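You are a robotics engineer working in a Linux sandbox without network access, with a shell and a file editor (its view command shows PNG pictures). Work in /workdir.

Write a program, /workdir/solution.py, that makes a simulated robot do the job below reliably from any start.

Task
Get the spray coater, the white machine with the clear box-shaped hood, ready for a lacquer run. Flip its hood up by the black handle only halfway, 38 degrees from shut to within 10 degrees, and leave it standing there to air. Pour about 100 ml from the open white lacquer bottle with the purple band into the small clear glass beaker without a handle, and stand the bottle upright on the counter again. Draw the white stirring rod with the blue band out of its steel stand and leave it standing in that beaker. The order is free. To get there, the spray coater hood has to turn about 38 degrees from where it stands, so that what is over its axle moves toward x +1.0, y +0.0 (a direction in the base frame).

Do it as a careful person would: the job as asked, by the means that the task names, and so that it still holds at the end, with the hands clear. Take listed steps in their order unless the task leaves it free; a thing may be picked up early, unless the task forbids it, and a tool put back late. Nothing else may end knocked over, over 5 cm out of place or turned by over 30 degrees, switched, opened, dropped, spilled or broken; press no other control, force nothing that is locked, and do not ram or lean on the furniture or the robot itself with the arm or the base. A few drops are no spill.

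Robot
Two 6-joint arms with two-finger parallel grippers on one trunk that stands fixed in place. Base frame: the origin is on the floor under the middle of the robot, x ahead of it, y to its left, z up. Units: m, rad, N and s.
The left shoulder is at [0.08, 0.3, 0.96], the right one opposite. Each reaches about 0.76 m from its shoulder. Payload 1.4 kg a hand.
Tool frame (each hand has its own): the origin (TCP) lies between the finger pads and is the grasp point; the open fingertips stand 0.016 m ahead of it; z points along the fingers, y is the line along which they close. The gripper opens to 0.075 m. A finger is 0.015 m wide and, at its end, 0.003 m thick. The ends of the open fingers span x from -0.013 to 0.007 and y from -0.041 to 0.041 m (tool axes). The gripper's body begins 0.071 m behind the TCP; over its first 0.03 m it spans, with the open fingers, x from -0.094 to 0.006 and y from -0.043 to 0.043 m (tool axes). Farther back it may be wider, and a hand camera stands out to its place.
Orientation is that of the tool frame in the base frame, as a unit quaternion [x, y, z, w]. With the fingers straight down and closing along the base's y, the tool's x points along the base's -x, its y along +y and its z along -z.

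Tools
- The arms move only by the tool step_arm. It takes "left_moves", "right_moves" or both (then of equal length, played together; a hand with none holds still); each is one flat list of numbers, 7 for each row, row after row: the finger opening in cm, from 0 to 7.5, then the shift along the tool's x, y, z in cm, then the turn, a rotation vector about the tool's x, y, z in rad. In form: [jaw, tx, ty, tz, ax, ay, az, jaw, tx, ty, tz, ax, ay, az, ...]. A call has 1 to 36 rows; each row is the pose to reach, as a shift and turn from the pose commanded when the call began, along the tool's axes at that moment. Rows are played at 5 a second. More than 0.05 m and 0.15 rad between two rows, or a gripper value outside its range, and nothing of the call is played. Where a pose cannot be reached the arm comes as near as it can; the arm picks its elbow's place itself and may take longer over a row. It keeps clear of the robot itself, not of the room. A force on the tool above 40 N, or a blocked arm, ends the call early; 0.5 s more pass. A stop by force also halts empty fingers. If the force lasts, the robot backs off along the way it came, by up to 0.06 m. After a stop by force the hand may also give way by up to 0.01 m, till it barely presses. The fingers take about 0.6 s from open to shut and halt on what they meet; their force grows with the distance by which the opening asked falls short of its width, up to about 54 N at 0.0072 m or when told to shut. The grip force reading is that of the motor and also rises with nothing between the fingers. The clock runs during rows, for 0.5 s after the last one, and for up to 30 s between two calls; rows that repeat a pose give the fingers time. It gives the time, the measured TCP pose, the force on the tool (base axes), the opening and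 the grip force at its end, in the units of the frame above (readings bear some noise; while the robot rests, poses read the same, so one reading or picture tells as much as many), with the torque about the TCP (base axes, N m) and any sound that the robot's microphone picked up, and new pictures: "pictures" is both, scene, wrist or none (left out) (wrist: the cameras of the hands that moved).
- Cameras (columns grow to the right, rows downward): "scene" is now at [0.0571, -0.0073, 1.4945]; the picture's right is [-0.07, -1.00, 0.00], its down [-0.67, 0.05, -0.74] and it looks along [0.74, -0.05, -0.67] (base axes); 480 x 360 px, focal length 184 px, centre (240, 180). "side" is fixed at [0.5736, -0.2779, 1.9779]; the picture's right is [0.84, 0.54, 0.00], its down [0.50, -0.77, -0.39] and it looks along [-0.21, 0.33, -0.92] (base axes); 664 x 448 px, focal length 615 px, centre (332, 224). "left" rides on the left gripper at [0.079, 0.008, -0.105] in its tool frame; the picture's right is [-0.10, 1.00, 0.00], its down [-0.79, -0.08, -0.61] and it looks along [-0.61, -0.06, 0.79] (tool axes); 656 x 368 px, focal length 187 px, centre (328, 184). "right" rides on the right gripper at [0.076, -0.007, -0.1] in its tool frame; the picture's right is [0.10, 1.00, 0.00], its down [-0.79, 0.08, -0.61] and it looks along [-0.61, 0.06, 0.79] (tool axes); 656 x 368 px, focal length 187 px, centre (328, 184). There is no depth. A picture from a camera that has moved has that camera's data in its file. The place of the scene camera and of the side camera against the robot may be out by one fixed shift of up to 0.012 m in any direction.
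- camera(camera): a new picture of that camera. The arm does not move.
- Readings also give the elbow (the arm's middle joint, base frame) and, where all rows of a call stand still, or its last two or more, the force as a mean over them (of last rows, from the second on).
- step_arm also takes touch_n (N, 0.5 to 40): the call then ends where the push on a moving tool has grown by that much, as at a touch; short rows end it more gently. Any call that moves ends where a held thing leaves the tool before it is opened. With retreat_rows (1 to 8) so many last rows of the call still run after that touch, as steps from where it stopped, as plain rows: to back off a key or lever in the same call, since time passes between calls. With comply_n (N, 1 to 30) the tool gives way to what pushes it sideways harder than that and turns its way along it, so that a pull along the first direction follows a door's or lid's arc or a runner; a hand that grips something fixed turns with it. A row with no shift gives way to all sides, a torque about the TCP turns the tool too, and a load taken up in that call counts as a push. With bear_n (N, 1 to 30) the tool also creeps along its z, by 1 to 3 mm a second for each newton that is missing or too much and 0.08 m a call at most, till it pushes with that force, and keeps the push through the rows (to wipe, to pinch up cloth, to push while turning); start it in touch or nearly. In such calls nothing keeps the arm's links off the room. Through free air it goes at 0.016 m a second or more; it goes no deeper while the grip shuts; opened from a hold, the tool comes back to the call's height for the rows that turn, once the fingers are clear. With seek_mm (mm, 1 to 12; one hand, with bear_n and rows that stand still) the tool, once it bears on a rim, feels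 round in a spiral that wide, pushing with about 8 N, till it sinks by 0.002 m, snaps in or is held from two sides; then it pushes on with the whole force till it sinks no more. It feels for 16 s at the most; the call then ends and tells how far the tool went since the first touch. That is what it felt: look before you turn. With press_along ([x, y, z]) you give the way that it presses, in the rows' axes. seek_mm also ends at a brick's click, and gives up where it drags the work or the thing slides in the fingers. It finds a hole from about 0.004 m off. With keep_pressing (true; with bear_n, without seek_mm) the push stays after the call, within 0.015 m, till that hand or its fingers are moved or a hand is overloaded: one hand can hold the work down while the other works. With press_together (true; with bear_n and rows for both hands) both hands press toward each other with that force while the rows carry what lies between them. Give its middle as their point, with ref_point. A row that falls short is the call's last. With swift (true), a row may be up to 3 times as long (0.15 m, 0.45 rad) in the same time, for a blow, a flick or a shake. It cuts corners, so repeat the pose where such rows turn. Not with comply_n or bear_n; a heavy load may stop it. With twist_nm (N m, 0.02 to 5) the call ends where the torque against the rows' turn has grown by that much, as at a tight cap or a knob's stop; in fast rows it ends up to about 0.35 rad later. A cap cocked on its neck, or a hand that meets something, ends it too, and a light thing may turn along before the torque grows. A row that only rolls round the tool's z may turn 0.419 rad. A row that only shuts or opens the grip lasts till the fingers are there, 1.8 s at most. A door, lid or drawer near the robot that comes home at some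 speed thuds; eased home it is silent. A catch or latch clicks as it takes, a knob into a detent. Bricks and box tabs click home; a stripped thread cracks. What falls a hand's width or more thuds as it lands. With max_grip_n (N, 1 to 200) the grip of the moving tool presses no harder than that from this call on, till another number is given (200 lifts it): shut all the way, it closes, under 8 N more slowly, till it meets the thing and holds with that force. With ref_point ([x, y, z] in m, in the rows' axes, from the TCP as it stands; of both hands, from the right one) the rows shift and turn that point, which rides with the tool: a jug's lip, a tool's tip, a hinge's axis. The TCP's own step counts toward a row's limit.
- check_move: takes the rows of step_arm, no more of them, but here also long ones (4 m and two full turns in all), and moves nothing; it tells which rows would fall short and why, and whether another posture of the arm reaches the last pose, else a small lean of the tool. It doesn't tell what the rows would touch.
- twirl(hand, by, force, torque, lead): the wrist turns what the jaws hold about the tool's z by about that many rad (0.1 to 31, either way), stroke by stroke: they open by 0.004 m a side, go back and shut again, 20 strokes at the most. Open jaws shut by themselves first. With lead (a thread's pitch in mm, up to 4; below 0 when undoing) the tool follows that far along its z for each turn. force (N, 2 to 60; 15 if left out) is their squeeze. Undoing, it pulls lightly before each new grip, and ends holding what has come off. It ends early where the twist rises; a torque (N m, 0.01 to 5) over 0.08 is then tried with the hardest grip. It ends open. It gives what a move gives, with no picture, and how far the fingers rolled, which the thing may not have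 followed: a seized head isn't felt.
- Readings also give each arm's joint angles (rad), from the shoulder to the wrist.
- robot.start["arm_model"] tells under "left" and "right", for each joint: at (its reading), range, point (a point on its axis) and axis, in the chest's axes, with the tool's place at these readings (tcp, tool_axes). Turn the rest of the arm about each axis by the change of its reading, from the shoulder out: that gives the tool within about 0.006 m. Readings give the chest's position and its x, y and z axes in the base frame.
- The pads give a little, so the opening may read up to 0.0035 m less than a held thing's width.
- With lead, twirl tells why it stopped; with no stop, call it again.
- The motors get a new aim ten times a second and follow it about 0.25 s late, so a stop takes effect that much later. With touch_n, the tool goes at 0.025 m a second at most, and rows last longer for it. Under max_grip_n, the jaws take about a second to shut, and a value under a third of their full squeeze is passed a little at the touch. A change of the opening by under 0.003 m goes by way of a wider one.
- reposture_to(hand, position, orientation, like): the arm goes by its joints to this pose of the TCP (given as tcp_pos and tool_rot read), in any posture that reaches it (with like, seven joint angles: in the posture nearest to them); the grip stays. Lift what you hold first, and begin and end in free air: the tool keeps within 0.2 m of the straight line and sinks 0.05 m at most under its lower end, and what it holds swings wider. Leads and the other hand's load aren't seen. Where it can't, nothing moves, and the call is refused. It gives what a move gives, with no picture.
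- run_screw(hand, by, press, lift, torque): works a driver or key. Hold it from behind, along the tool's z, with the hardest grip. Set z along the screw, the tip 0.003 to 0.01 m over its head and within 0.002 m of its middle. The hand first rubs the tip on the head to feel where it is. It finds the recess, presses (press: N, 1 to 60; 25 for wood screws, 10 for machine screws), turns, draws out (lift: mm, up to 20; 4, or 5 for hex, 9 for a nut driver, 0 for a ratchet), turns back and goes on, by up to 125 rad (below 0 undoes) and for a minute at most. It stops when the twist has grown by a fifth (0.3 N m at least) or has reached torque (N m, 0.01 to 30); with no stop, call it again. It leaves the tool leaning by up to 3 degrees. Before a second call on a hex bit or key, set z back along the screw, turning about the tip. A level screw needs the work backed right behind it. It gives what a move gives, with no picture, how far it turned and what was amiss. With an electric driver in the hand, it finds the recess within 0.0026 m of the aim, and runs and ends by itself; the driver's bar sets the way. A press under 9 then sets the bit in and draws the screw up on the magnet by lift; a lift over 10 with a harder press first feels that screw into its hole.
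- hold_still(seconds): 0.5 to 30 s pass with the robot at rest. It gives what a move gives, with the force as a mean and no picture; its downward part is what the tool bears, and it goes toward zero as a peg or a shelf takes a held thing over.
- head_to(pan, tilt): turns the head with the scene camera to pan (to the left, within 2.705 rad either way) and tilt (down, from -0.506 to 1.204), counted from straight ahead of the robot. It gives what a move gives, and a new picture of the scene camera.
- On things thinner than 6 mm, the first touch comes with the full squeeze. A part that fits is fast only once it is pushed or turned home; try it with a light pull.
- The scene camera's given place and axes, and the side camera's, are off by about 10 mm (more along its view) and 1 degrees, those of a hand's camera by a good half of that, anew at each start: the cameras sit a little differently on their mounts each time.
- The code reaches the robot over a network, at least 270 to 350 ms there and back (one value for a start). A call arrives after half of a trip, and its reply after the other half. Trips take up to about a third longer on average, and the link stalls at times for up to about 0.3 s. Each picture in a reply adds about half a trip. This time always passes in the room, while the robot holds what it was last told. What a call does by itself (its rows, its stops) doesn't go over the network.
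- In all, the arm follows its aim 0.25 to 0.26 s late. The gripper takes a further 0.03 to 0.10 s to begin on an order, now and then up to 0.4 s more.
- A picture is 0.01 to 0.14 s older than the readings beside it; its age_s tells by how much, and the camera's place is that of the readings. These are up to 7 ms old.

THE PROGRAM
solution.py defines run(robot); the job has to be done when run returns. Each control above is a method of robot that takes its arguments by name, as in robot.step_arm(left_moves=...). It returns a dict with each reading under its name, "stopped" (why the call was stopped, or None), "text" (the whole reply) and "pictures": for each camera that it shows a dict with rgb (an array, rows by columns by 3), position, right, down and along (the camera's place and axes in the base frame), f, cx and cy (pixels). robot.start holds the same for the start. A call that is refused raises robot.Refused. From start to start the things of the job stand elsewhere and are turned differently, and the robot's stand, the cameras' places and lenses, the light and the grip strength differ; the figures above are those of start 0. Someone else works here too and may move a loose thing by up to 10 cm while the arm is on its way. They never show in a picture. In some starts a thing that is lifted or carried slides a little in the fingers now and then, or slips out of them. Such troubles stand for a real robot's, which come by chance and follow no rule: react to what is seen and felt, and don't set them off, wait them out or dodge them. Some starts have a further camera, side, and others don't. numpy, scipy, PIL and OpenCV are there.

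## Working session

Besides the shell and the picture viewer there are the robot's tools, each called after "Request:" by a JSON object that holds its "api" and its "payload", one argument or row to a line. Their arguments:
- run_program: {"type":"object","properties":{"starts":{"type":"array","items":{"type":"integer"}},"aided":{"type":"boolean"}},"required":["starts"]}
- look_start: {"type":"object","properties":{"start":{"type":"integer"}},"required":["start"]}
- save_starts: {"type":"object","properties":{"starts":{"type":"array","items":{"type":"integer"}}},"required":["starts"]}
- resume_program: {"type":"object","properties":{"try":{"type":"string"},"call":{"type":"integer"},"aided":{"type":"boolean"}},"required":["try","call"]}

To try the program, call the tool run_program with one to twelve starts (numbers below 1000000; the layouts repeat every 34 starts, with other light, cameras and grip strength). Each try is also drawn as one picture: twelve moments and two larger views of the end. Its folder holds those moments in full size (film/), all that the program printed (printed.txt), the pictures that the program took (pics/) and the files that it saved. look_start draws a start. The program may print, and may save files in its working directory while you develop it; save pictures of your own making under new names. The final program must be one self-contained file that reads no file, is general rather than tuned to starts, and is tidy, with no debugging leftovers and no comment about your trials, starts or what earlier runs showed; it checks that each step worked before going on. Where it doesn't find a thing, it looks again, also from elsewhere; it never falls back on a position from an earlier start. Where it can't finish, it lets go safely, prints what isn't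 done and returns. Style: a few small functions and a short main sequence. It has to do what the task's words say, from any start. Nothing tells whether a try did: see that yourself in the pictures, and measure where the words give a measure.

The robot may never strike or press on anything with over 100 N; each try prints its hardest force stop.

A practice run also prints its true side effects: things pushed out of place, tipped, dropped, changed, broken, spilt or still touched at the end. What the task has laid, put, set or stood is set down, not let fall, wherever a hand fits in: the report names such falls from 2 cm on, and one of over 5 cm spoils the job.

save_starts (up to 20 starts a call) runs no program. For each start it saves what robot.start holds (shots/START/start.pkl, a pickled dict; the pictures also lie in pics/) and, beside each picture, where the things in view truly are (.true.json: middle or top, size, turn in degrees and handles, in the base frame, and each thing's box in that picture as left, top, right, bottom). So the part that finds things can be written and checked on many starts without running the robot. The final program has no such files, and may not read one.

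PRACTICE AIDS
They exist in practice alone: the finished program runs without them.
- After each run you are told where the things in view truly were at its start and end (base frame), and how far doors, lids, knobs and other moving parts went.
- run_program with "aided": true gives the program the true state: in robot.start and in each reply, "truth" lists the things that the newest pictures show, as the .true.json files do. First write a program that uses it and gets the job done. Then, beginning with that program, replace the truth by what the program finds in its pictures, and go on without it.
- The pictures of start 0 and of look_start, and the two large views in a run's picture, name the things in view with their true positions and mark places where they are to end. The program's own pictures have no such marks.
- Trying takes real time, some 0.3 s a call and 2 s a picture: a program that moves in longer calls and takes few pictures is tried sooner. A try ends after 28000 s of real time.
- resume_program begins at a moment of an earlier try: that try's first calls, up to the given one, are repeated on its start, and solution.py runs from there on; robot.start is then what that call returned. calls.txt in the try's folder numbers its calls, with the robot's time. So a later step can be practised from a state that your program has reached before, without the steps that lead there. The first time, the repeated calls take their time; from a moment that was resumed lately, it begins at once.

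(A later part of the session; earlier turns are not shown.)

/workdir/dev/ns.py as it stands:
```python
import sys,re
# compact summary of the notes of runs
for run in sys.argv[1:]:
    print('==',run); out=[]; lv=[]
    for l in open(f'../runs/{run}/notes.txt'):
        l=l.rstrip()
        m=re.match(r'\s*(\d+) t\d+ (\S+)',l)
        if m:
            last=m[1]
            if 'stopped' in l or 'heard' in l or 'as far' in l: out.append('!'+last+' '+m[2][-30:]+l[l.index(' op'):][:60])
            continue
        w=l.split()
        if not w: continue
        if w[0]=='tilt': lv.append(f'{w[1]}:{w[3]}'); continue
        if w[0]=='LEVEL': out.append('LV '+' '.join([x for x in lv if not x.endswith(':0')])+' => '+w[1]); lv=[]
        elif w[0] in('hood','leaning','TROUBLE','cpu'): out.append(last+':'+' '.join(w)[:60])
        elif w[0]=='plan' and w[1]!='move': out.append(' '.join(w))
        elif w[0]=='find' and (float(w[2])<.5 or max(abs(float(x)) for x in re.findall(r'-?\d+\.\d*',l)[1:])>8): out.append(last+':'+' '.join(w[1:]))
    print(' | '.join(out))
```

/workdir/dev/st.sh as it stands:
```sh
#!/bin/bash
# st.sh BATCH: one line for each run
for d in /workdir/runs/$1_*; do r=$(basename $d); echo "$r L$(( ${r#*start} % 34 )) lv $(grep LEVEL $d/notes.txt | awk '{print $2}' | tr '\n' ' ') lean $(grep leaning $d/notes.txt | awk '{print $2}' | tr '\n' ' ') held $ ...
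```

Request:
{"api": "run_program", "payload": {
  "starts": [228391,520115,27,28,31,215297,22,24,517147,761469],
  "aided": true
}}

```text
start 228391: the program ran to its end; ended at 255 s after 116 calls; force stops 0; side effects: none; picture: runs/033_start228391/film.png
truly, at the start (base frame, m): spray coater hood middle [0.727, 0.12, 1.112], turned to -0.0 degrees (shut 0.0, open 75.0); lacquer bottle middle [0.556, 0.005, 0.994], turned 106.0 degrees; lab beaker middle [0.458, 0.148, 0.947], turned -36.0 degrees; wash counter top [0.5, -0.05, 0.9], turned -90.0 degrees; stirring rod middle [0.445, 0.313, 1.008], turned -180.0 degrees; stirring rod stand middle [0.445, 0.313, 0.937], turned -180.0 degrees; lid middle [0.52, -0.21, 0.908], turned -180.0 degrees; spray coater power switch middle [0.603, 0.252, 0.946], turned to -7.0 degrees (shut -7.0, open 7.0); spray coater start button middle [0.604, 0.204, 0.946], slid to -0.0 (shut 0.0, open 0.003); spray coater stop button middle [0.604, 0.154, 0.946], slid to -0.0 (shut 0.0, open 0.003); circuit board middle [0.5, -0.65, 0.908], turned -180.0 degrees; potting mould middle [0.5, 0.621, 0.925], turned -90.0 degrees; wash cupboard second door middle [0.41, 0.415, 0.493], turned to 0.0 degrees (shut 0.0, open 95.0); ultraviolet curing box power switch middle [0.713, -0.261, 1.048], turned to -7.0 degrees (shut -7.0, open 7.0); ultraviolet curing box start button middle [0.714, -0.308, 1.048], slid to -0.0 (shut 0.0, open 0.003); ultraviolet curing box stop button middle [0.714, -0.356, 1.048], slid to -0.0 (shut 0.0, open 0.003)
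truly, at the end (base frame, m): spray coater hood middle [0.73, 0.12, 1.232], turned to 37.9 degrees (shut 0.0, open 75.0); lacquer bottle middle [0.535, 0.005, 0.994], turned 106.0 degrees; lab beaker middle [0.458, 0.148, 0.947], turned -36.0 degrees; wash counter top [0.5, -0.05, 0.9], turned -90.0 degrees; stirring rod middle [0.434, 0.149, 0.991], turned -178.0 degrees; stirring rod stand middle [0.445, 0.313, 0.937], turned -180.0 degrees; potting mould middle [0.5, 0.621, 0.925], turned -90.0 degrees; lid middle [0.52, -0.21, 0.908], turned -180.0 degrees; circuit board middle [0.5, -0.65, 0.908], turned -180.0 degrees; spray coater power switch middle [0.603, 0.252, 0.946], turned to -7.0 degrees (shut -7.0, open 7.0); spray coater start button middle [0.604, 0.204, 0.946], slid to -0.0 (shut 0.0, open 0.003); spray coater stop button middle [0.604, 0.154, 0.946], slid to -0.0 (shut 0.0, open 0.003); vacuum chamber pump switch middle [0.633, 0.602, 0.943], turned to -7.0 degrees (shut -7.0, open 7.0)
truly, parts that move: spray coater hood turns from 0 (shut) to 75 (open) degrees: -0 at the start, -0 to 38 on the way, 37.9 at the end; spray coater power switch turns from -7 (shut) to 7 (open) degrees: -7 at the start, -7 to -7 on the way, -7 at the end; spray coater start button slides from 0 (shut) to 3 (open) mm: -0 at the start, -0 to -0 on the way, -0 at the end; spray coater stop button slides from 0 (shut) to 3 (open) mm: -0 at the start, -0 to -0 on the way, -0 at the end; wash cupboard second door turns from 0 (shut) to 95 (open) degrees: 0 at the start, 0 to 0 on the way, 0 at the end; ultraviolet curing box power switch turns from -7 (shut) to 7 (open) degrees: -7 at the start, -7 to -7 on the way, -7 at the end; ultraviolet curing box start button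 slides from 0 (shut) to 3 (open) mm: -0 at the start, -0 to -0 on the way, -0 at the end; ultraviolet curing box stop button slides from 0 (shut) to 3 (open) mm: -0 at the start, -0 to -0 on the way, -0 at the end

start 520115: the program ran to its end; ended at 277 s after 154 calls; force stops 0; side effects: none; picture: runs/033_start520115/film.png
truly, at the start (base frame, m): spray coater hood middle [0.777, 0.12, 1.112], turned to -0.0 degrees (shut 0.0, open 75.0); lacquer bottle middle [0.49, -0.115, 0.994], turned -135.0 degrees; lab beaker middle [0.512, 0.027, 0.947], turned -16.0 degrees; wash counter top [0.55, -0.05, 0.9], turned -90.0 degrees; stirring rod middle [0.495, 0.299, 1.008], turned -180.0 degrees; stirring rod stand middle [0.495, 0.299, 0.937], turned -180.0 degrees; lid middle [0.57, -0.21, 0.908], turned -180.0 degrees; spray coater power switch middle [0.653, 0.252, 0.946], turned to -7.0 degrees (shut -7.0, open 7.0); spray coater stop button middle [0.654, 0.154, 0.946], slid to -0.0 (shut 0.0, open 0.003); circuit board middle [0.55, -0.65, 0.908], turned -180.0 degrees; potting mould middle [0.55, 0.607, 0.925], turned -90.0 degrees; ultraviolet curing box start button middle [0.764, -0.308, 1.048], slid to -0.0 (shut 0.0, open 0.003); ultraviolet curing box power switch middle [0.763, -0.261, 1.048], turned to -7.0 degrees (shut -7.0, open 7.0); ultraviolet curing box stop button middle [0.764, -0.356, 1.048], slid to -0.0 (shut 0.0, open 0.003); ultraviolet curing box drawer middle [0.799, -0.37, 0.951], slid to 0.0 (shut 0.0, open 0.16); wash cupboard second door middle [0.46, 0.415, 0.493], turned to 0.0 degrees (shut 0.0, open 95.0)
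truly, at the end (base frame, m): spray coater hood middle [0.779, 0.12, 1.231], turned to 37.5 degrees (shut 0.0, open 75.0); lacquer bottle middle [0.488, -0.116, 0.994], turned -131.0 degrees; lab beaker middle [0.512, 0.026, 0.947], turned -16.0 degrees; wash counter top [0.55, -0.05, 0.9], turned -90.0 degrees; stirring rod middle [0.488, 0.034, 0.99], turned 171.0 degrees; stirring rod stand middle [0.495, 0.299, 0.937], turned 180.0 degrees; potting mould middle [0.55, 0.607, 0.925], turned -90.0 degrees; lid middle [0.57, -0.21, 0.908], turned -180.0 degrees; circuit board middle [0.55, -0.65, 0.908], turned -180.0 degrees; spray coater power switch middle [0.653, 0.252, 0.946], turned to -7.0 degrees (shut -7.0, open 7.0)
truly, parts that move: spray coater hood turns from 0 (shut) to 75 (open) degrees: -0 at the start, -0 to 37.5 on the way, 37.5 at the end; spray coater power switch turns from -7 (shut) to 7 (open) degrees: -7 at the start, -7 to -7 on the way, -7 at the end; spray coater stop button slides from 0 (shut) to 3 (open) mm: -0 at the start, -0 to -0 on the way, -0 at the end; ultraviolet curing box start button slides from 0 (shut) to 3 (open) mm: -0 at the start, -0 to -0 on the way, -0 at the end; ultraviolet curing box power switch turns from -7 (shut) to 7 (open) degrees: -7 at the start, -7 to -7 on the way, -7 at the end; ultraviolet curing box stop button slides from 0 (shut) to 3 (open) mm: -0 at the start, -0 to -0 on the way, -0 at the end; ultraviolet curing box drawer slides from 0 (shut) to 160 (open) mm: 0 at the start, 0 to 0 on the way, 0 at the end; wash cupboard second door turns from 0 (shut) to 95 (open) degrees: 0 at the start, 0 to 0 on the way, 0 at the end

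start 27: the program ran to its end; ended at 307 s after 190 calls; force stops 0; side effects: none; picture: runs/033_start27/film.png
truly, at the start (base frame, m): spray coater hood middle [0.777, 0.12, 1.112], turned to -0.0 degrees (shut 0.0, open 75.0); lacquer bottle middle [0.602, -0.128, 0.994], turned 117.0 degrees; lab beaker middle [0.56, 0.039, 0.947], turned 42.0 degrees; wash counter top [0.55, -0.05, 0.9], turned -90.0 degrees; stirring rod middle [0.495, 0.329, 1.008], turned -180.0 degrees; lid middle [0.57, -0.21, 0.908], turned -180.0 degrees; stirring rod stand middle [0.495, 0.329, 0.937], turned -180.0 degrees; spray coater power switch middle [0.653, 0.252, 0.946], turned to -7.0 degrees (shut -7.0, open 7.0); spray coater start button middle [0.654, 0.204, 0.946], slid to -0.0 (shut 0.0, open 0.003); spray coater stop button middle [0.654, 0.154, 0.946], slid to -0.0 (shut 0.0, open 0.003); circuit board middle [0.55, -0.65, 0.908], turned -180.0 degrees; ultraviolet curing box drawer middle [0.799, -0.37, 0.951], slid to 0.0 (shut 0.0, open 0.16); potting mould middle [0.55, 0.637, 0.925], turned -90.0 degrees; wash cupboard second door middle [0.46, 0.415, 0.493], turned to 0.0 degrees (shut 0.0, open 95.0)
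truly, at the end (base frame, m): spray coater hood middle [0.781, 0.12, 1.235], turned to 38.8 degrees (shut 0.0, open 75.0); lacquer bottle middle [0.601, -0.128, 0.994], turned 119.0 degrees; lab beaker middle [0.56, 0.039, 0.947], turned 42.0 degrees; wash counter top [0.55, -0.05, 0.9], turned -90.0 degrees; stirring rod middle [0.537, 0.048, 0.991], turned 161.0 degrees; stirring rod stand middle [0.495, 0.329, 0.937], turned 180.0 degrees; lid middle [0.57, -0.21, 0.908], turned -180.0 degrees; potting mould middle [0.55, 0.637, 0.925], turned -90.0 degrees
truly, parts that move: spray coater hood turns from 0 (shut) to 75 (open) degrees: -0 at the start, -0 to 38.9 on the way, 38.8 at the end; spray coater power switch turns from -7 (shut) to 7 (open) degrees: -7 at the start, -7 to -7 on the way, -7 at the end; spray coater start button slides from 0 (shut) to 3 (open) mm: -0 at the start, -0 to -0 on the way, -0 at the end; spray coater stop button slides from 0 (shut) to 3 (open) mm: -0 at the start, -0 to -0 on the way, -0 at the end; ultraviolet curing box drawer slides from 0 (shut) to 160 (open) mm: 0 at the start, 0 to 0 on the way, 0 at the end; wash cupboard second door turns from 0 (shut) to 95 (open) degrees: 0 at the start, 0 to 0 on the way, 0 at the end; spray coater nozzle slides from 0 (shut) to 140 (open) mm: 0 at the start, 0 to 0 on the way, 0 at the end; vacuum chamber vent valve turns from 0 (shut) to 90 (open) degrees: 0 at the start, 0 to 0 on the way, 0 at the end

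start 28: the program ran to its end; ended at 241 s after 115 calls; force stops 0; side effects: none; picture: runs/033_start28/film.png
truly, at the start (base frame, m): spray coater hood middle [0.727, 0.07, 1.112], turned to -0.0 degrees (shut 0.0, open 75.0); lacquer bottle middle [0.529, -0.111, 0.994], turned -36.0 degrees; lab beaker middle [0.522, 0.065, 0.947], turned 75.0 degrees; wash counter top [0.5, -0.1, 0.9], turned -90.0 degrees; stirring rod middle [0.445, 0.151, 1.008], turned -180.0 degrees; stirring rod stand middle [0.445, 0.151, 0.937], turned -180.0 degrees; lid middle [0.52, -0.26, 0.908], turned -180.0 degrees; potting mould middle [0.5, 0.459, 0.925], turned -90.0 degrees; spray coater power switch middle [0.603, 0.202, 0.946], turned to -7.0 degrees (shut -7.0, open 7.0); spray coater start button middle [0.604, 0.154, 0.946], slid to -0.0 (shut 0.0, open 0.003); spray coater stop button middle [0.604, 0.104, 0.946], slid to -0.0 (shut 0.0, open 0.003); measuring jug middle [0.5, 0.619, 0.972], turned -90.0 degrees; wash cupboard second door middle [0.41, 0.365, 0.493], turned to 0.0 degrees (shut 0.0, open 95.0); vacuum chamber pump switch middle [0.633, 0.552, 0.943], turned to -7.0 degrees (shut -7.0, open 7.0); ultraviolet curing box power switch middle [0.713, -0.311, 1.048], turned to -7.0 degrees (shut -7.0, open 7.0); wash cupboard third door middle [0.41, -0.125, 0.493], turned to 0.0 degrees (shut 0.0, open 95.0)
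truly, at the end (base frame, m): spray coater hood middle [0.73, 0.07, 1.232], turned to 38.1 degrees (shut 0.0, open 75.0); lacquer bottle middle [0.529, -0.113, 0.994], turned -21.0 degrees; lab beaker middle [0.521, 0.065, 0.947], turned 75.0 degrees; wash counter top [0.5, -0.1, 0.9], turned -90.0 degrees; stirring rod middle [0.498, 0.073, 0.991], turned -163.0 degrees; potting mould middle [0.5, 0.459, 0.925], turned -90.0 degrees; stirring rod stand middle [0.445, 0.151, 0.937], turned -180.0 degrees; measuring jug middle [0.5, 0.619, 0.972], turned -90.0 degrees; lid middle [0.52, -0.26, 0.908], turned -180.0 degrees; circuit board middle [0.5, -0.7, 0.908], turned -180.0 degrees; spray coater power switch middle [0.603, 0.202, 0.946], turned to -7.0 degrees (shut -7.0, open 7.0); vacuum chamber pump switch middle [0.633, 0.552, 0.943], turned to -7.0 degrees (shut -7.0, open 7.0)
truly, parts that move: spray coater hood turns from 0 (shut) to 75 (open) degrees: -0 at the start, -0 to 38.1 on the way, 38.1 at the end; spray coater power switch turns from -7 (shut) to 7 (open) degrees: -7 at the start, -7 to -7 on the way, -7 at the end; spray coater start button slides from 0 (shut) to 3 (open) mm: -0 at the start, -0 to -0 on the way, -0 at the end; spray coater stop button slides from 0 (shut) to 3 (open) mm: -0 at the start, -0 to -0 on the way, -0 at the end; wash cupboard second door turns from 0 (shut) to 95 (open) degrees: 0 at the start, 0 to 0 on the way, 0 at the end; vacuum chamber pump switch turns from -7 (shut) to 7 (open) degrees: -7 at the start, -7 to -7 on the way, -7 at the end; ultraviolet curing box power switch turns from -7 (shut) to 7 (open) degrees: -7 at the start, -7 to -7 on the way, -7 at the end; wash cupboard third door turns from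 0 (shut) to 95 (open) degrees: 0 at the start, 0 to 0 on the way, 0 at the end

start 31: the program ran to its end; ended at 240 s after 113 calls; force stops 0; side effects: none; picture: runs/033_start31/film.png
truly, at the start (base frame, m): spray coater hood middle [0.727, -0.03, 1.112], turned to -0.0 degrees (shut 0.0, open 75.0); lacquer bottle middle [0.537, -0.228, 0.994], turned -91.0 degrees; lab beaker middle [0.468, -0.016, 0.947], turned 163.0 degrees; wash counter top [0.5, -0.2, 0.9], turned -90.0 degrees; stirring rod middle [0.445, 0.185, 1.008], turned -180.0 degrees; stirring rod stand middle [0.445, 0.185, 0.937], turned -180.0 degrees; lid middle [0.52, -0.36, 0.908], turned -180.0 degrees; potting mould middle [0.5, 0.493, 0.925], turned -90.0 degrees; spray coater power switch middle [0.603, 0.102, 0.946], turned to -7.0 degrees (shut -7.0, open 7.0); vacuum chamber pump switch middle [0.633, 0.452, 0.943], turned to -7.0 degrees (shut -7.0, open 7.0); vacuum chamber power switch middle [0.633, 0.496, 0.943], turned to -7.0 degrees (shut -7.0, open 7.0); spray coater start button middle [0.604, 0.054, 0.946], slid to -0.0 (shut 0.0, open 0.003); wash cupboard second door middle [0.41, 0.265, 0.493], turned to 0.0 degrees (shut 0.0, open 95.0); wash cupboard third door middle [0.41, -0.225, 0.493], turned to 0.0 degrees (shut 0.0, open 95.0); measuring jug middle [0.5, 0.653, 0.972], turned -90.0 degrees; spray coater stop button middle [0.604, 0.004, 0.946], slid to -0.0 (shut 0.0, open 0.003)
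truly, at the end (base frame, m): spray coater hood middle [0.729, -0.03, 1.232], turned to 37.8 degrees (shut 0.0, open 75.0); lacquer bottle middle [0.517, -0.227, 0.994], turned -103.0 degrees; lab beaker middle [0.468, -0.016, 0.947], turned 163.0 degrees; wash counter top [0.5, -0.2, 0.9], turned -90.0 degrees; stirring rod middle [0.442, -0.008, 0.991], turned -169.0 degrees; potting mould middle [0.5, 0.493, 0.925], turned -90.0 degrees; lid middle [0.52, -0.36, 0.908], turned -180.0 degrees; stirring rod stand middle [0.445, 0.185, 0.937], turned -180.0 degrees; measuring jug middle [0.5, 0.653, 0.972], turned -90.0 degrees; vacuum chamber pump switch middle [0.633, 0.452, 0.943], turned to -7.0 degrees (shut -7.0, open 7.0); vacuum chamber power switch middle [0.633, 0.496, 0.943], turned to -7.0 degrees (shut -7.0, open 7.0)
truly, parts that move: spray coater hood turns from 0 (shut) to 75 (open) degrees: -0 at the start, -0 to 37.8 on the way, 37.8 at the end; spray coater power switch turns from -7 (shut) to 7 (open) degrees: -7 at the start, -7 to -7 on the way, -7 at the end; vacuum chamber pump switch turns from -7 (shut) to 7 (open) degrees: -7 at the start, -7 to -7 on the way, -7 at the end; vacuum chamber power switch turns from -7 (shut) to 7 (open) degrees: -7 at the start, -7 to -7 on the way, -7 at the end; spray coater start button slides from 0 (shut) to 3 (open) mm: -0 at the start, -0 to -0 on the way, -0 at the end; wash cupboard second door turns from 0 (shut) to 95 (open) degrees: 0 at the start, 0 to 0 on the way, 0 at the end; wash cupboard third door turns from 0 (shut) to 95 (open) degrees: 0 at the start, 0 to 0 on the way, 0 at the end; spray coater stop button slides from 0 (shut) to 3 (open) mm: -0 at the start, -0 to -0 on the way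, -0 at the end

start 215297: the program ran to its end; ended at 249 s after 115 calls; force stops 0; side effects: none; picture: runs/033_start215297/film.png
truly, at the start (base frame, m): spray coater hood middle [0.727, 0.07, 1.112], turned to -0.0 degrees (shut 0.0, open 75.0); lacquer bottle middle [0.469, -0.056, 0.994], turned 163.0 degrees; lab beaker middle [0.539, 0.078, 0.947], turned 173.0 degrees; wash counter top [0.5, -0.1, 0.9], turned -90.0 degrees; stirring rod middle [0.445, 0.24, 1.008], turned -180.0 degrees; stirring rod stand middle [0.445, 0.24, 0.937], turned -180.0 degrees; lid middle [0.52, -0.26, 0.908], turned -180.0 degrees; spray coater power switch middle [0.603, 0.202, 0.946], turned to -7.0 degrees (shut -7.0, open 7.0); potting mould middle [0.5, 0.548, 0.925], turned -90.0 degrees; spray coater start button middle [0.604, 0.154, 0.946], slid to -0.0 (shut 0.0, open 0.003); spray coater stop button middle [0.604, 0.104, 0.946], slid to -0.0 (shut 0.0, open 0.003); wash cupboard second door middle [0.41, 0.365, 0.493], turned to 0.0 degrees (shut 0.0, open 95.0); vacuum chamber pump switch middle [0.633, 0.552, 0.943], turned to -7.0 degrees (shut -7.0, open 7.0); ultraviolet curing box power switch middle [0.713, -0.311, 1.048], turned to -7.0 degrees (shut -7.0, open 7.0); wash cupboard third door middle [0.41, -0.125, 0.493], turned to 0.0 degrees (shut 0.0, open 95.0); ultraviolet curing box start button middle [0.714, -0.358, 1.048], slid to -0.0 (shut 0.0, open 0.003)
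truly, at the end (base frame, m): spray coater hood middle [0.731, 0.07, 1.235], turned to 38.9 degrees (shut 0.0, open 75.0); lacquer bottle middle [0.462, -0.058, 0.994], turned 164.0 degrees; lab beaker middle [0.539, 0.078, 0.947], turned 173.0 degrees; wash counter top [0.5, -0.1, 0.9], turned -90.0 degrees; stirring rod middle [0.512, 0.075, 0.992], turned -155.0 degrees; stirring rod stand middle [0.445, 0.24, 0.937], turned 180.0 degrees; potting mould middle [0.5, 0.548, 0.925], turned -90.0 degrees; lid middle [0.52, -0.26, 0.908], turned -180.0 degrees; spray coater power switch middle [0.603, 0.202, 0.946], turned to -7.0 degrees (shut -7.0, open 7.0); circuit board middle [0.5, -0.7, 0.908], turned -180.0 degrees; measuring jug middle [0.5, 0.707, 0.972], turned -90.0 degrees; vacuum chamber pump switch middle [0.633, 0.552, 0.943], turned to -7.0 degrees (shut -7.0, open 7.0); spray coater start button middle [0.604, 0.154, 0.946], slid to -0.0 (shut 0.0, open 0.003)
truly, parts that move: spray coater hood turns from 0 (shut) to 75 (open) degrees: -0 at the start, -0 to 39 on the way, 38.9 at the end; spray coater power switch turns from -7 (shut) to 7 (open) degrees: -7 at the start, -7 to -7 on the way, -7 at the end; spray coater start button slides from 0 (shut) to 3 (open) mm: -0 at the start, -0 to -0 on the way, -0 at the end; spray coater stop button slides from 0 (shut) to 3 (open) mm: -0 at the start, -0 to -0 on the way, -0 at the end; wash cupboard second door turns from 0 (shut) to 95 (open) degrees: 0 at the start, 0 to 0 on the way, 0 at the end; vacuum chamber pump switch turns from -7 (shut) to 7 (open) degrees: -7 at the start, -7 to -7 on the way, -7 at the end; ultraviolet curing box power switch turns from -7 (shut) to 7 (open) degrees: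 -7 at the start, -7 to -7 on the way, -7 at the end; wash cupboard third door turns from 0 (shut) to 95 (open) degrees: 0 at the start, 0 to 0 on the way, 0 at the end

start 22: the program ran to its end; ended at 241 s after 114 calls; force stops 0; side effects: none; picture: runs/033_start22/film.png
truly, at the start (base frame, m): spray coater hood middle [0.727, 0.07, 1.112], turned to -0.0 degrees (shut 0.0, open 75.0); lacquer bottle middle [0.447, -0.055, 0.994], turned 131.0 degrees; lab beaker middle [0.46, 0.116, 0.947], turned -111.0 degrees; wash counter top [0.5, -0.1, 0.9], turned -90.0 degrees; stirring rod middle [0.445, 0.259, 1.008], turned -180.0 degrees; stirring rod stand middle [0.445, 0.259, 0.937], turned -180.0 degrees; lid middle [0.52, -0.26, 0.908], turned -180.0 degrees; spray coater power switch middle [0.603, 0.202, 0.946], turned to -7.0 degrees (shut -7.0, open 7.0); potting mould middle [0.5, 0.567, 0.925], turned -90.0 degrees; spray coater start button middle [0.604, 0.154, 0.946], slid to -0.0 (shut 0.0, open 0.003); spray coater stop button middle [0.604, 0.104, 0.946], slid to -0.0 (shut 0.0, open 0.003); wash cupboard second door middle [0.41, 0.365, 0.493], turned to 0.0 degrees (shut 0.0, open 95.0); vacuum chamber pump switch middle [0.633, 0.552, 0.943], turned to -7.0 degrees (shut -7.0, open 7.0); ultraviolet curing box power switch middle [0.713, -0.311, 1.048], turned to -7.0 degrees (shut -7.0, open 7.0); wash cupboard third door middle [0.41, -0.125, 0.493], turned to 0.0 degrees (shut 0.0, open 95.0); ultraviolet curing box start button middle [0.714, -0.358, 1.048], slid to -0.0 (shut 0.0, open 0.003)
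truly, at the end (base frame, m): spray coater hood middle [0.731, 0.07, 1.235], turned to 38.8 degrees (shut 0.0, open 75.0); lacquer bottle middle [0.447, -0.055, 0.994], turned 140.0 degrees; lab beaker middle [0.46, 0.116, 0.947], turned -111.0 degrees; wash counter top [0.5, -0.1, 0.9], turned -90.0 degrees; stirring rod middle [0.434, 0.111, 0.992], turned -170.0 degrees; stirring rod stand middle [0.445, 0.259, 0.937], turned -180.0 degrees; potting mould middle [0.5, 0.567, 0.925], turned -90.0 degrees; lid middle [0.52, -0.26, 0.908], turned -180.0 degrees; circuit board middle [0.5, -0.7, 0.908], turned -180.0 degrees; spray coater power switch middle [0.603, 0.202, 0.946], turned to -7.0 degrees (shut -7.0, open 7.0); measuring jug middle [0.5, 0.727, 0.972], turned -90.0 degrees; vacuum chamber pump switch middle [0.633, 0.552, 0.943], turned to -7.0 degrees (shut -7.0, open 7.0)
truly, parts that move: spray coater hood turns from 0 (shut) to 75 (open) degrees: -0 at the start, -0 to 38.8 on the way, 38.8 at the end; spray coater power switch turns from -7 (shut) to 7 (open) degrees: -7 at the start, -7 to -7 on the way, -7 at the end; spray coater start button slides from 0 (shut) to 3 (open) mm: -0 at the start, -0 to -0 on the way, -0 at the end; spray coater stop button slides from 0 (shut) to 3 (open) mm: -0 at the start, -0 to -0 on the way, -0 at the end; wash cupboard second door turns from 0 (shut) to 95 (open) degrees: 0 at the start, 0 to 0 on the way, 0 at the end; vacuum chamber pump switch turns from -7 (shut) to 7 (open) degrees: -7 at the start, -7 to -7 on the way, -7 at the end; ultraviolet curing box power switch turns from -7 (shut) to 7 (open) degrees: -7 at the start, -7 to -7 on the way, -7 at the end; wash cupboard third door turns from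 0 (shut) to 95 (open) degrees: 0 at the start, 0 to 0 on the way, 0 at the end

start 24: the program ran to its end; ended at 241 s after 114 calls; force stops 0; side effects: none; picture: runs/033_start24/film.png
truly, at the start (base frame, m): spray coater hood middle [0.727, 0.07, 1.112], turned to -0.0 degrees (shut 0.0, open 75.0); lacquer bottle middle [0.55, -0.129, 0.994], turned -93.0 degrees; lab beaker middle [0.479, 0.015, 0.947], turned -176.0 degrees; wash counter top [0.5, -0.1, 0.9], turned -90.0 degrees; stirring rod middle [0.448, 0.268, 1.008], turned 180.0 degrees; stirring rod stand middle [0.445, 0.266, 0.937], turned -180.0 degrees; lid middle [0.52, -0.26, 0.908], turned -180.0 degrees; spray coater power switch middle [0.603, 0.202, 0.946], turned to -7.0 degrees (shut -7.0, open 7.0); spray coater stop button middle [0.604, 0.104, 0.946], slid to -0.0 (shut 0.0, open 0.003); potting mould middle [0.5, 0.574, 0.925], turned -90.0 degrees; wash cupboard second door middle [0.41, 0.365, 0.493], turned to 0.0 degrees (shut 0.0, open 95.0); ultraviolet curing box power switch middle [0.713, -0.311, 1.048], turned to -7.0 degrees (shut -7.0, open 7.0); wash cupboard third door middle [0.41, -0.125, 0.493], turned to 0.0 degrees (shut 0.0, open 95.0); circuit board middle [0.5, -0.7, 0.908], turned -180.0 degrees
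truly, at the end (base frame, m): spray coater hood middle [0.731, 0.07, 1.235], turned to 38.9 degrees (shut 0.0, open 75.0); lacquer bottle middle [0.514, -0.129, 0.994], turned -87.0 degrees; lab beaker middle [0.479, 0.015, 0.947], turned -176.0 degrees; wash counter top [0.5, -0.1, 0.9], turned -90.0 degrees; stirring rod middle [0.451, 0.013, 0.991], turned -175.0 degrees; stirring rod stand middle [0.445, 0.265, 0.937], turned 180.0 degrees; potting mould middle [0.5, 0.574, 0.925], turned -90.0 degrees; lid middle [0.52, -0.26, 0.908], turned -180.0 degrees; spray coater power switch middle [0.603, 0.202, 0.946], turned to -7.0 degrees (shut -7.0, open 7.0); circuit board middle [0.5, -0.7, 0.908], turned -180.0 degrees; vacuum chamber pump switch middle [0.633, 0.552, 0.943], turned to -7.0 degrees (shut -7.0, open 7.0); measuring jug middle [0.5, 0.734, 0.972], turned -90.0 degrees; spray coater start button middle [0.604, 0.154, 0.946], slid to -0.0 (shut 0.0, open 0.003)
truly, parts that move: spray coater hood turns from 0 (shut) to 75 (open) degrees: -0 at the start, -0 to 38.9 on the way, 38.9 at the end; spray coater power switch turns from -7 (shut) to 7 (open) degrees: -7 at the start, -7 to -7 on the way, -7 at the end; spray coater stop button slides from 0 (shut) to 3 (open) mm: -0 at the start, -0 to -0 on the way, -0 at the end; wash cupboard second door turns from 0 (shut) to 95 (open) degrees: 0 at the start, 0 to 0 on the way, 0 at the end; ultraviolet curing box power switch turns from -7 (shut) to 7 (open) degrees: -7 at the start, -7 to -7 on the way, -7 at the end; wash cupboard third door turns from 0 (shut) to 95 (open) degrees: 0 at the start, 0 to 0 on the way, 0 at the end; vacuum chamber pump switch turns from -7 (shut) to 7 (open) degrees: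 -7 at the start, -7 to -7 on the way, -7 at the end; vacuum chamber power switch turns from -7 (shut) to 7 (open) degrees: -7 at the start, -7 to -7 on the way, -7 at the end

start 517147: the program ran to its end; ended at 322 s after 169 calls; force stops 0; side effects: none; picture: runs/033_start517147/film.png
truly, at the start (base frame, m): spray coater hood middle [0.727, 0.02, 1.112], turned to -0.0 degrees (shut 0.0, open 75.0); lacquer bottle middle [0.555, -0.213, 0.994], turned 29.0 degrees; lab beaker middle [0.556, 0.167, 0.947], turned -180.0 degrees; wash counter top [0.5, -0.15, 0.9], turned -90.0 degrees; stirring rod middle [0.445, 0.228, 1.008], turned -180.0 degrees; stirring rod stand middle [0.445, 0.228, 0.937], turned -180.0 degrees; lid middle [0.52, -0.31, 0.908], turned -180.0 degrees; potting mould middle [0.5, 0.536, 0.925], turned -90.0 degrees; spray coater power switch middle [0.603, 0.152, 0.946], turned to -7.0 degrees (shut -7.0, open 7.0); spray coater start button middle [0.604, 0.104, 0.946], slid to -0.0 (shut 0.0, open 0.003); spray coater stop button middle [0.604, 0.054, 0.946], slid to -0.0 (shut 0.0, open 0.003); vacuum chamber pump switch middle [0.633, 0.502, 0.943], turned to -7.0 degrees (shut -7.0, open 7.0); wash cupboard second door middle [0.41, 0.315, 0.493], turned to 0.0 degrees (shut 0.0, open 95.0); vacuum chamber power switch middle [0.633, 0.546, 0.943], turned to -7.0 degrees (shut -7.0, open 7.0); wash cupboard third door middle [0.41, -0.175, 0.493], turned to 0.0 degrees (shut 0.0, open 95.0); ultraviolet curing box power switch middle [0.713, -0.361, 1.048], turned to -7.0 degrees (shut -7.0, open 7.0)
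truly, at the end (base frame, m): spray coater hood middle [0.728, 0.02, 1.228], turned to 36.8 degrees (shut 0.0, open 75.0); lacquer bottle middle [0.546, -0.124, 0.994], turned 48.0 degrees; lab beaker middle [0.556, 0.167, 0.947], turned -180.0 degrees; wash counter top [0.5, -0.15, 0.9], turned -90.0 degrees; stirring rod middle [0.529, 0.166, 0.991], turned -176.0 degrees; potting mould middle [0.5, 0.536, 0.925], turned -90.0 degrees; lid middle [0.52, -0.31, 0.908], turned -180.0 degrees; stirring rod stand middle [0.445, 0.229, 0.937], turned 180.0 degrees; measuring jug middle [0.5, 0.695, 0.972], turned -90.0 degrees; vacuum chamber pump switch middle [0.633, 0.502, 0.943], turned to -7.0 degrees (shut -7.0, open 7.0); vacuum chamber power switch middle [0.633, 0.546, 0.943], turned to -7.0 degrees (shut -7.0, open 7.0)
truly, parts that move: spray coater hood turns from 0 (shut) to 75 (open) degrees: -0 at the start, -0 to 36.8 on the way, 36.8 at the end; spray coater power switch turns from -7 (shut) to 7 (open) degrees: -7 at the start, -7 to -7 on the way, -7 at the end; spray coater start button slides from 0 (shut) to 3 (open) mm: -0 at the start, -0 to -0 on the way, -0 at the end; spray coater stop button slides from 0 (shut) to 3 (open) mm: -0 at the start, -0 to -0 on the way, -0 at the end; vacuum chamber pump switch turns from -7 (shut) to 7 (open) degrees: -7 at the start, -7 to -7 on the way, -7 at the end; wash cupboard second door turns from 0 (shut) to 95 (open) degrees: 0 at the start, 0 to 0 on the way, 0 at the end; vacuum chamber power switch turns from -7 (shut) to 7 (open) degrees: -7 at the start, -7 to -7 on the way, -7 at the end; wash cupboard third door turns from 0 (shut) to 95 (open) degrees: 0 at the start, 0 to 0 on the way,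 0 at the end
Trying again, as the bottle slipped out of the fingers.

start 761469: the program ran to its end; ended at 271 s after 148 calls; force stops 0; side effects: none; picture: runs/033_start761469/film.png
truly, at the start (base frame, m): spray coater hood middle [0.727, 0.07, 1.112], turned to -0.0 degrees (shut 0.0, open 75.0); lacquer bottle middle [0.453, -0.185, 0.994], turned -86.0 degrees; lab beaker middle [0.554, 0.127, 0.947], turned 80.0 degrees; wash counter top [0.5, -0.1, 0.9], turned -90.0 degrees; stirring rod middle [0.474, 0.212, 1.008], turned -180.0 degrees; stirring rod stand middle [0.474, 0.212, 0.937], turned -180.0 degrees; lid middle [0.52, -0.26, 0.908], turned -180.0 degrees; potting mould middle [0.529, 0.52, 0.925], turned -90.0 degrees; spray coater power switch middle [0.603, 0.202, 0.946], turned to -7.0 degrees (shut -7.0, open 7.0); spray coater start button middle [0.604, 0.154, 0.946], slid to -0.0 (shut 0.0, open 0.003); spray coater stop button middle [0.604, 0.104, 0.946], slid to -0.0 (shut 0.0, open 0.003); wash cupboard second door middle [0.41, 0.365, 0.493], turned to 0.0 degrees (shut 0.0, open 95.0); vacuum chamber pump switch middle [0.633, 0.552, 0.943], turned to -7.0 degrees (shut -7.0, open 7.0); ultraviolet curing box power switch middle [0.713, -0.311, 1.048], turned to -7.0 degrees (shut -7.0, open 7.0); wash cupboard third door middle [0.41, -0.125, 0.493], turned to 0.0 degrees (shut 0.0, open 95.0); vacuum chamber power switch middle [0.633, 0.596, 0.943], turned to -7.0 degrees (shut -7.0, open 7.0)
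truly, at the end (base frame, m): spray coater hood middle [0.729, 0.07, 1.23], turned to 37.3 degrees (shut 0.0, open 75.0); lacquer bottle middle [0.456, -0.188, 0.994], turned -97.0 degrees; lab beaker middle [0.554, 0.127, 0.947], turned 80.0 degrees; wash counter top [0.5, -0.1, 0.9], turned -90.0 degrees; stirring rod middle [0.529, 0.126, 0.991], turned -161.0 degrees; potting mould middle [0.529, 0.52, 0.925], turned -90.0 degrees; stirring rod stand middle [0.474, 0.212, 0.937], turned -180.0 degrees; lid middle [0.52, -0.26, 0.908], turned -180.0 degrees; measuring jug middle [0.529, 0.68, 0.972], turned -90.0 degrees; circuit board middle [0.5, -0.7, 0.908], turned -180.0 degrees; vacuum chamber pump switch middle [0.633, 0.552, 0.943], turned to -7.0 degrees (shut -7.0, open 7.0); spray coater power switch middle [0.603, 0.202, 0.946], turned to -7.0 degrees (shut -7.0, open 7.0); vacuum chamber power switch middle [0.633, 0.596, 0.943], turned to -7.0 degrees (shut -7.0, open 7.0)
truly, parts that move: spray coater hood turns from 0 (shut) to 75 (open) degrees: -0 at the start, -0 to 37.3 on the way, 37.3 at the end; spray coater power switch turns from -7 (shut) to 7 (open) degrees: -7 at the start, -7 to -7 on the way, -7 at the end; spray coater start button slides from 0 (shut) to 3 (open) mm: -0 at the start, -0 to -0 on the way, -0 at the end; spray coater stop button slides from 0 (shut) to 3 (open) mm: -0 at the start, -0 to -0 on the way, -0 at the end; wash cupboard second door turns from 0 (shut) to 95 (open) degrees: 0 at the start, 0 to 0 on the way, 0 at the end; vacuum chamber pump switch turns from -7 (shut) to 7 (open) degrees: -7 at the start, -7 to -7 on the way, -7 at the end; ultraviolet curing box power switch turns from -7 (shut) to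 7 (open) degrees: -7 at the start, -7 to -7 on the way, -7 at the end; wash cupboard third door turns from 0 (shut) to 95 (open) degrees: 0 at the start, 0 to 0 on the way, 0 at the end
```

```bash
cd /workdir/dev; ./st.sh 033; python3 ns.py 033_start517147; grep -n -B6 -A14 -m1 slipped ../runs/033_start517147/notes.txt | cut -c1-170 | sed 's#attempt/persist/##'
```

```text
033_start215297 L9 lv 32.5  lean 0.67  held 0.42 tilts 23 stops 0 heard 0 minroom 20 
033_start22 L22 lv 32.0  lean 0.67  held 0.58 tilts 23 stops 0 heard 0 minroom 20 
033_start228391 L13 lv 32.0  lean 0.66  held 0.46 tilts 24 stops 0 heard 0 minroom 19 
033_start24 L24 lv 31.0  lean 0.69  held 0.66 tilts 20 stops 0 heard 0 minroom 19 
033_start27 L27 lv 31.5  lean 0.69  held 0.53 tilts 22 stops 0 heard 0 minroom 19 
033_start28 L28 lv 31.5  lean 0.76  held 0.62 tilts 21 stops 0 heard 0 minroom 19 
033_start31 L31 lv 31.5  lean 0.64  held 0.56 tilts 22 stops 0 heard 0 minroom 19 
033_start517147 L7 lv 34.0  lean 0.57  held t100 tilts 22 stops 1 heard 0 minroom 2 Trying again, as the bottle slipped out of the fingers. 
033_start520115 L17 lv 31.5  lean 0.55  held 0.71 tilts 23 stops 0 heard 0 minroom 20 
033_start761469 L5 lv 32.0  lean 0.69  held 0.65 tilts 22 stops 0 heard 0 minroom 18 
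== 033_start517147
plan reach the handle ['left', -90] room 44 | 15:hood 11.9 aim 13.5 drag 6 | 16:hood 24.6 aim 25.4 drag 6.0 | 17:hood 37.0 aim 38.1 drag 6.0 | plan take the bottle and pour ['left', 9, -50] room 2 | plan pour ['left', np.float64(7.785329474322655), -8, 1] room 17 | !39 cquer/persist/pour/travel/move op0.5 stopped in row 2 (left hand): the held thing left the | 42:TROUBLE the bottle slipped out of the fingers | 42:TROUBLE the bottle slipped out of the fingers | plan take the bottle and pour ['left', 20, -30] room 18 | plan pour ['left', np.float64(17.295639206982514), 0, 1] room 18 | plan reach the rod ['left', -15] room 61 | plan put the rod into the beaker [0, 12, 0.16, 0.05] room 34 | 158:beaker 0.45 [-9.9 1.9 4.1] | LV 77.8:5.5 77.8:7.0 78.6:11.0 78.6:13.5 78.6:14.5 79.4:16.5 79.4:17.5 80.2:19.5 80.2:20.5 81.0:24.0 81.0:25.0 81.8:28.0 81.8:29.5 82.6:33.0 => 34.0 | 168:leaning 0.57 [ 11.3 -15.8 171.9 1.6] | 169:cpu 60
74- 37 t98 pour_lacquer/persist/pour/travel/move* l p[ 516 -144 1060] lag[ 2 -3 66] sag[-7.6 -7.1  0.4] op69.5 
75- 38 t99 pour_lacquer/persist/pour/travel/move* l p[ 510 -128 1083] lag[-1 -2 46] sag[-5.3 -4.9  0.2] op70.9 
76- 39 t100 pour_lacquer/persist/pour/travel/move l p[ 509 -124 1124] lag[0 0 0] sag[0. 0. 0.] op0.5 stopped in row 2 (left hand): the held thing left the
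77- 40 t101 pour_lacquer/persist/pour/travel/move/let_go/move l p[ 509 -124 1124] lag[0 0 0] sag[ 0.1 -0.  -0.1] op0.5 
78- 41 t103 pour_lacquer/persist/pour/travel/move/let_go/set_jaw l p[ 509 -124 1124] lag[0 0 0] sag[-0.1  0.  -0.1] op74.6 
79- 42 t105 pour_lacquer/persist/pour/travel/move/let_go/move l p[ 451  -84 1120] lag[-4  2  8] sag[-1.  -0.7  0.1] op74.6 
80:      TROUBLE the bottle slipped out of the fingers
81-      TROUBLE the bottle slipped out of the fingers
82-      plan move [] room 56
83- 43 t110 survey/park/travel/move l p[ 251  408 1078] lag[-1  2  2] sag[-0.1 -0.3 -0.1] op74.6 
84-      coater 0.58
85-      spot hood 0.98 37.0
86-      spot rod 0.58 [455.1 213.  900. ]
87-      spot beaker 0.51 [565.1 152.2 900. ]
88-      spot bottle 0.34 [ 534.6 -133.5  900. ]
89-      coater 0.58
90-      spot hood 0.98 37.3
91-      spot rod 0.58 [455.1 214.2 900. ]
92-      spot beaker 0.5 [565.1 152.8 900. ]
93-      spot bottle 0.33 [ 535.1 -133.8  900. ]
94-      plan take the bottle and pour ['left', 20, -30] room 18
```

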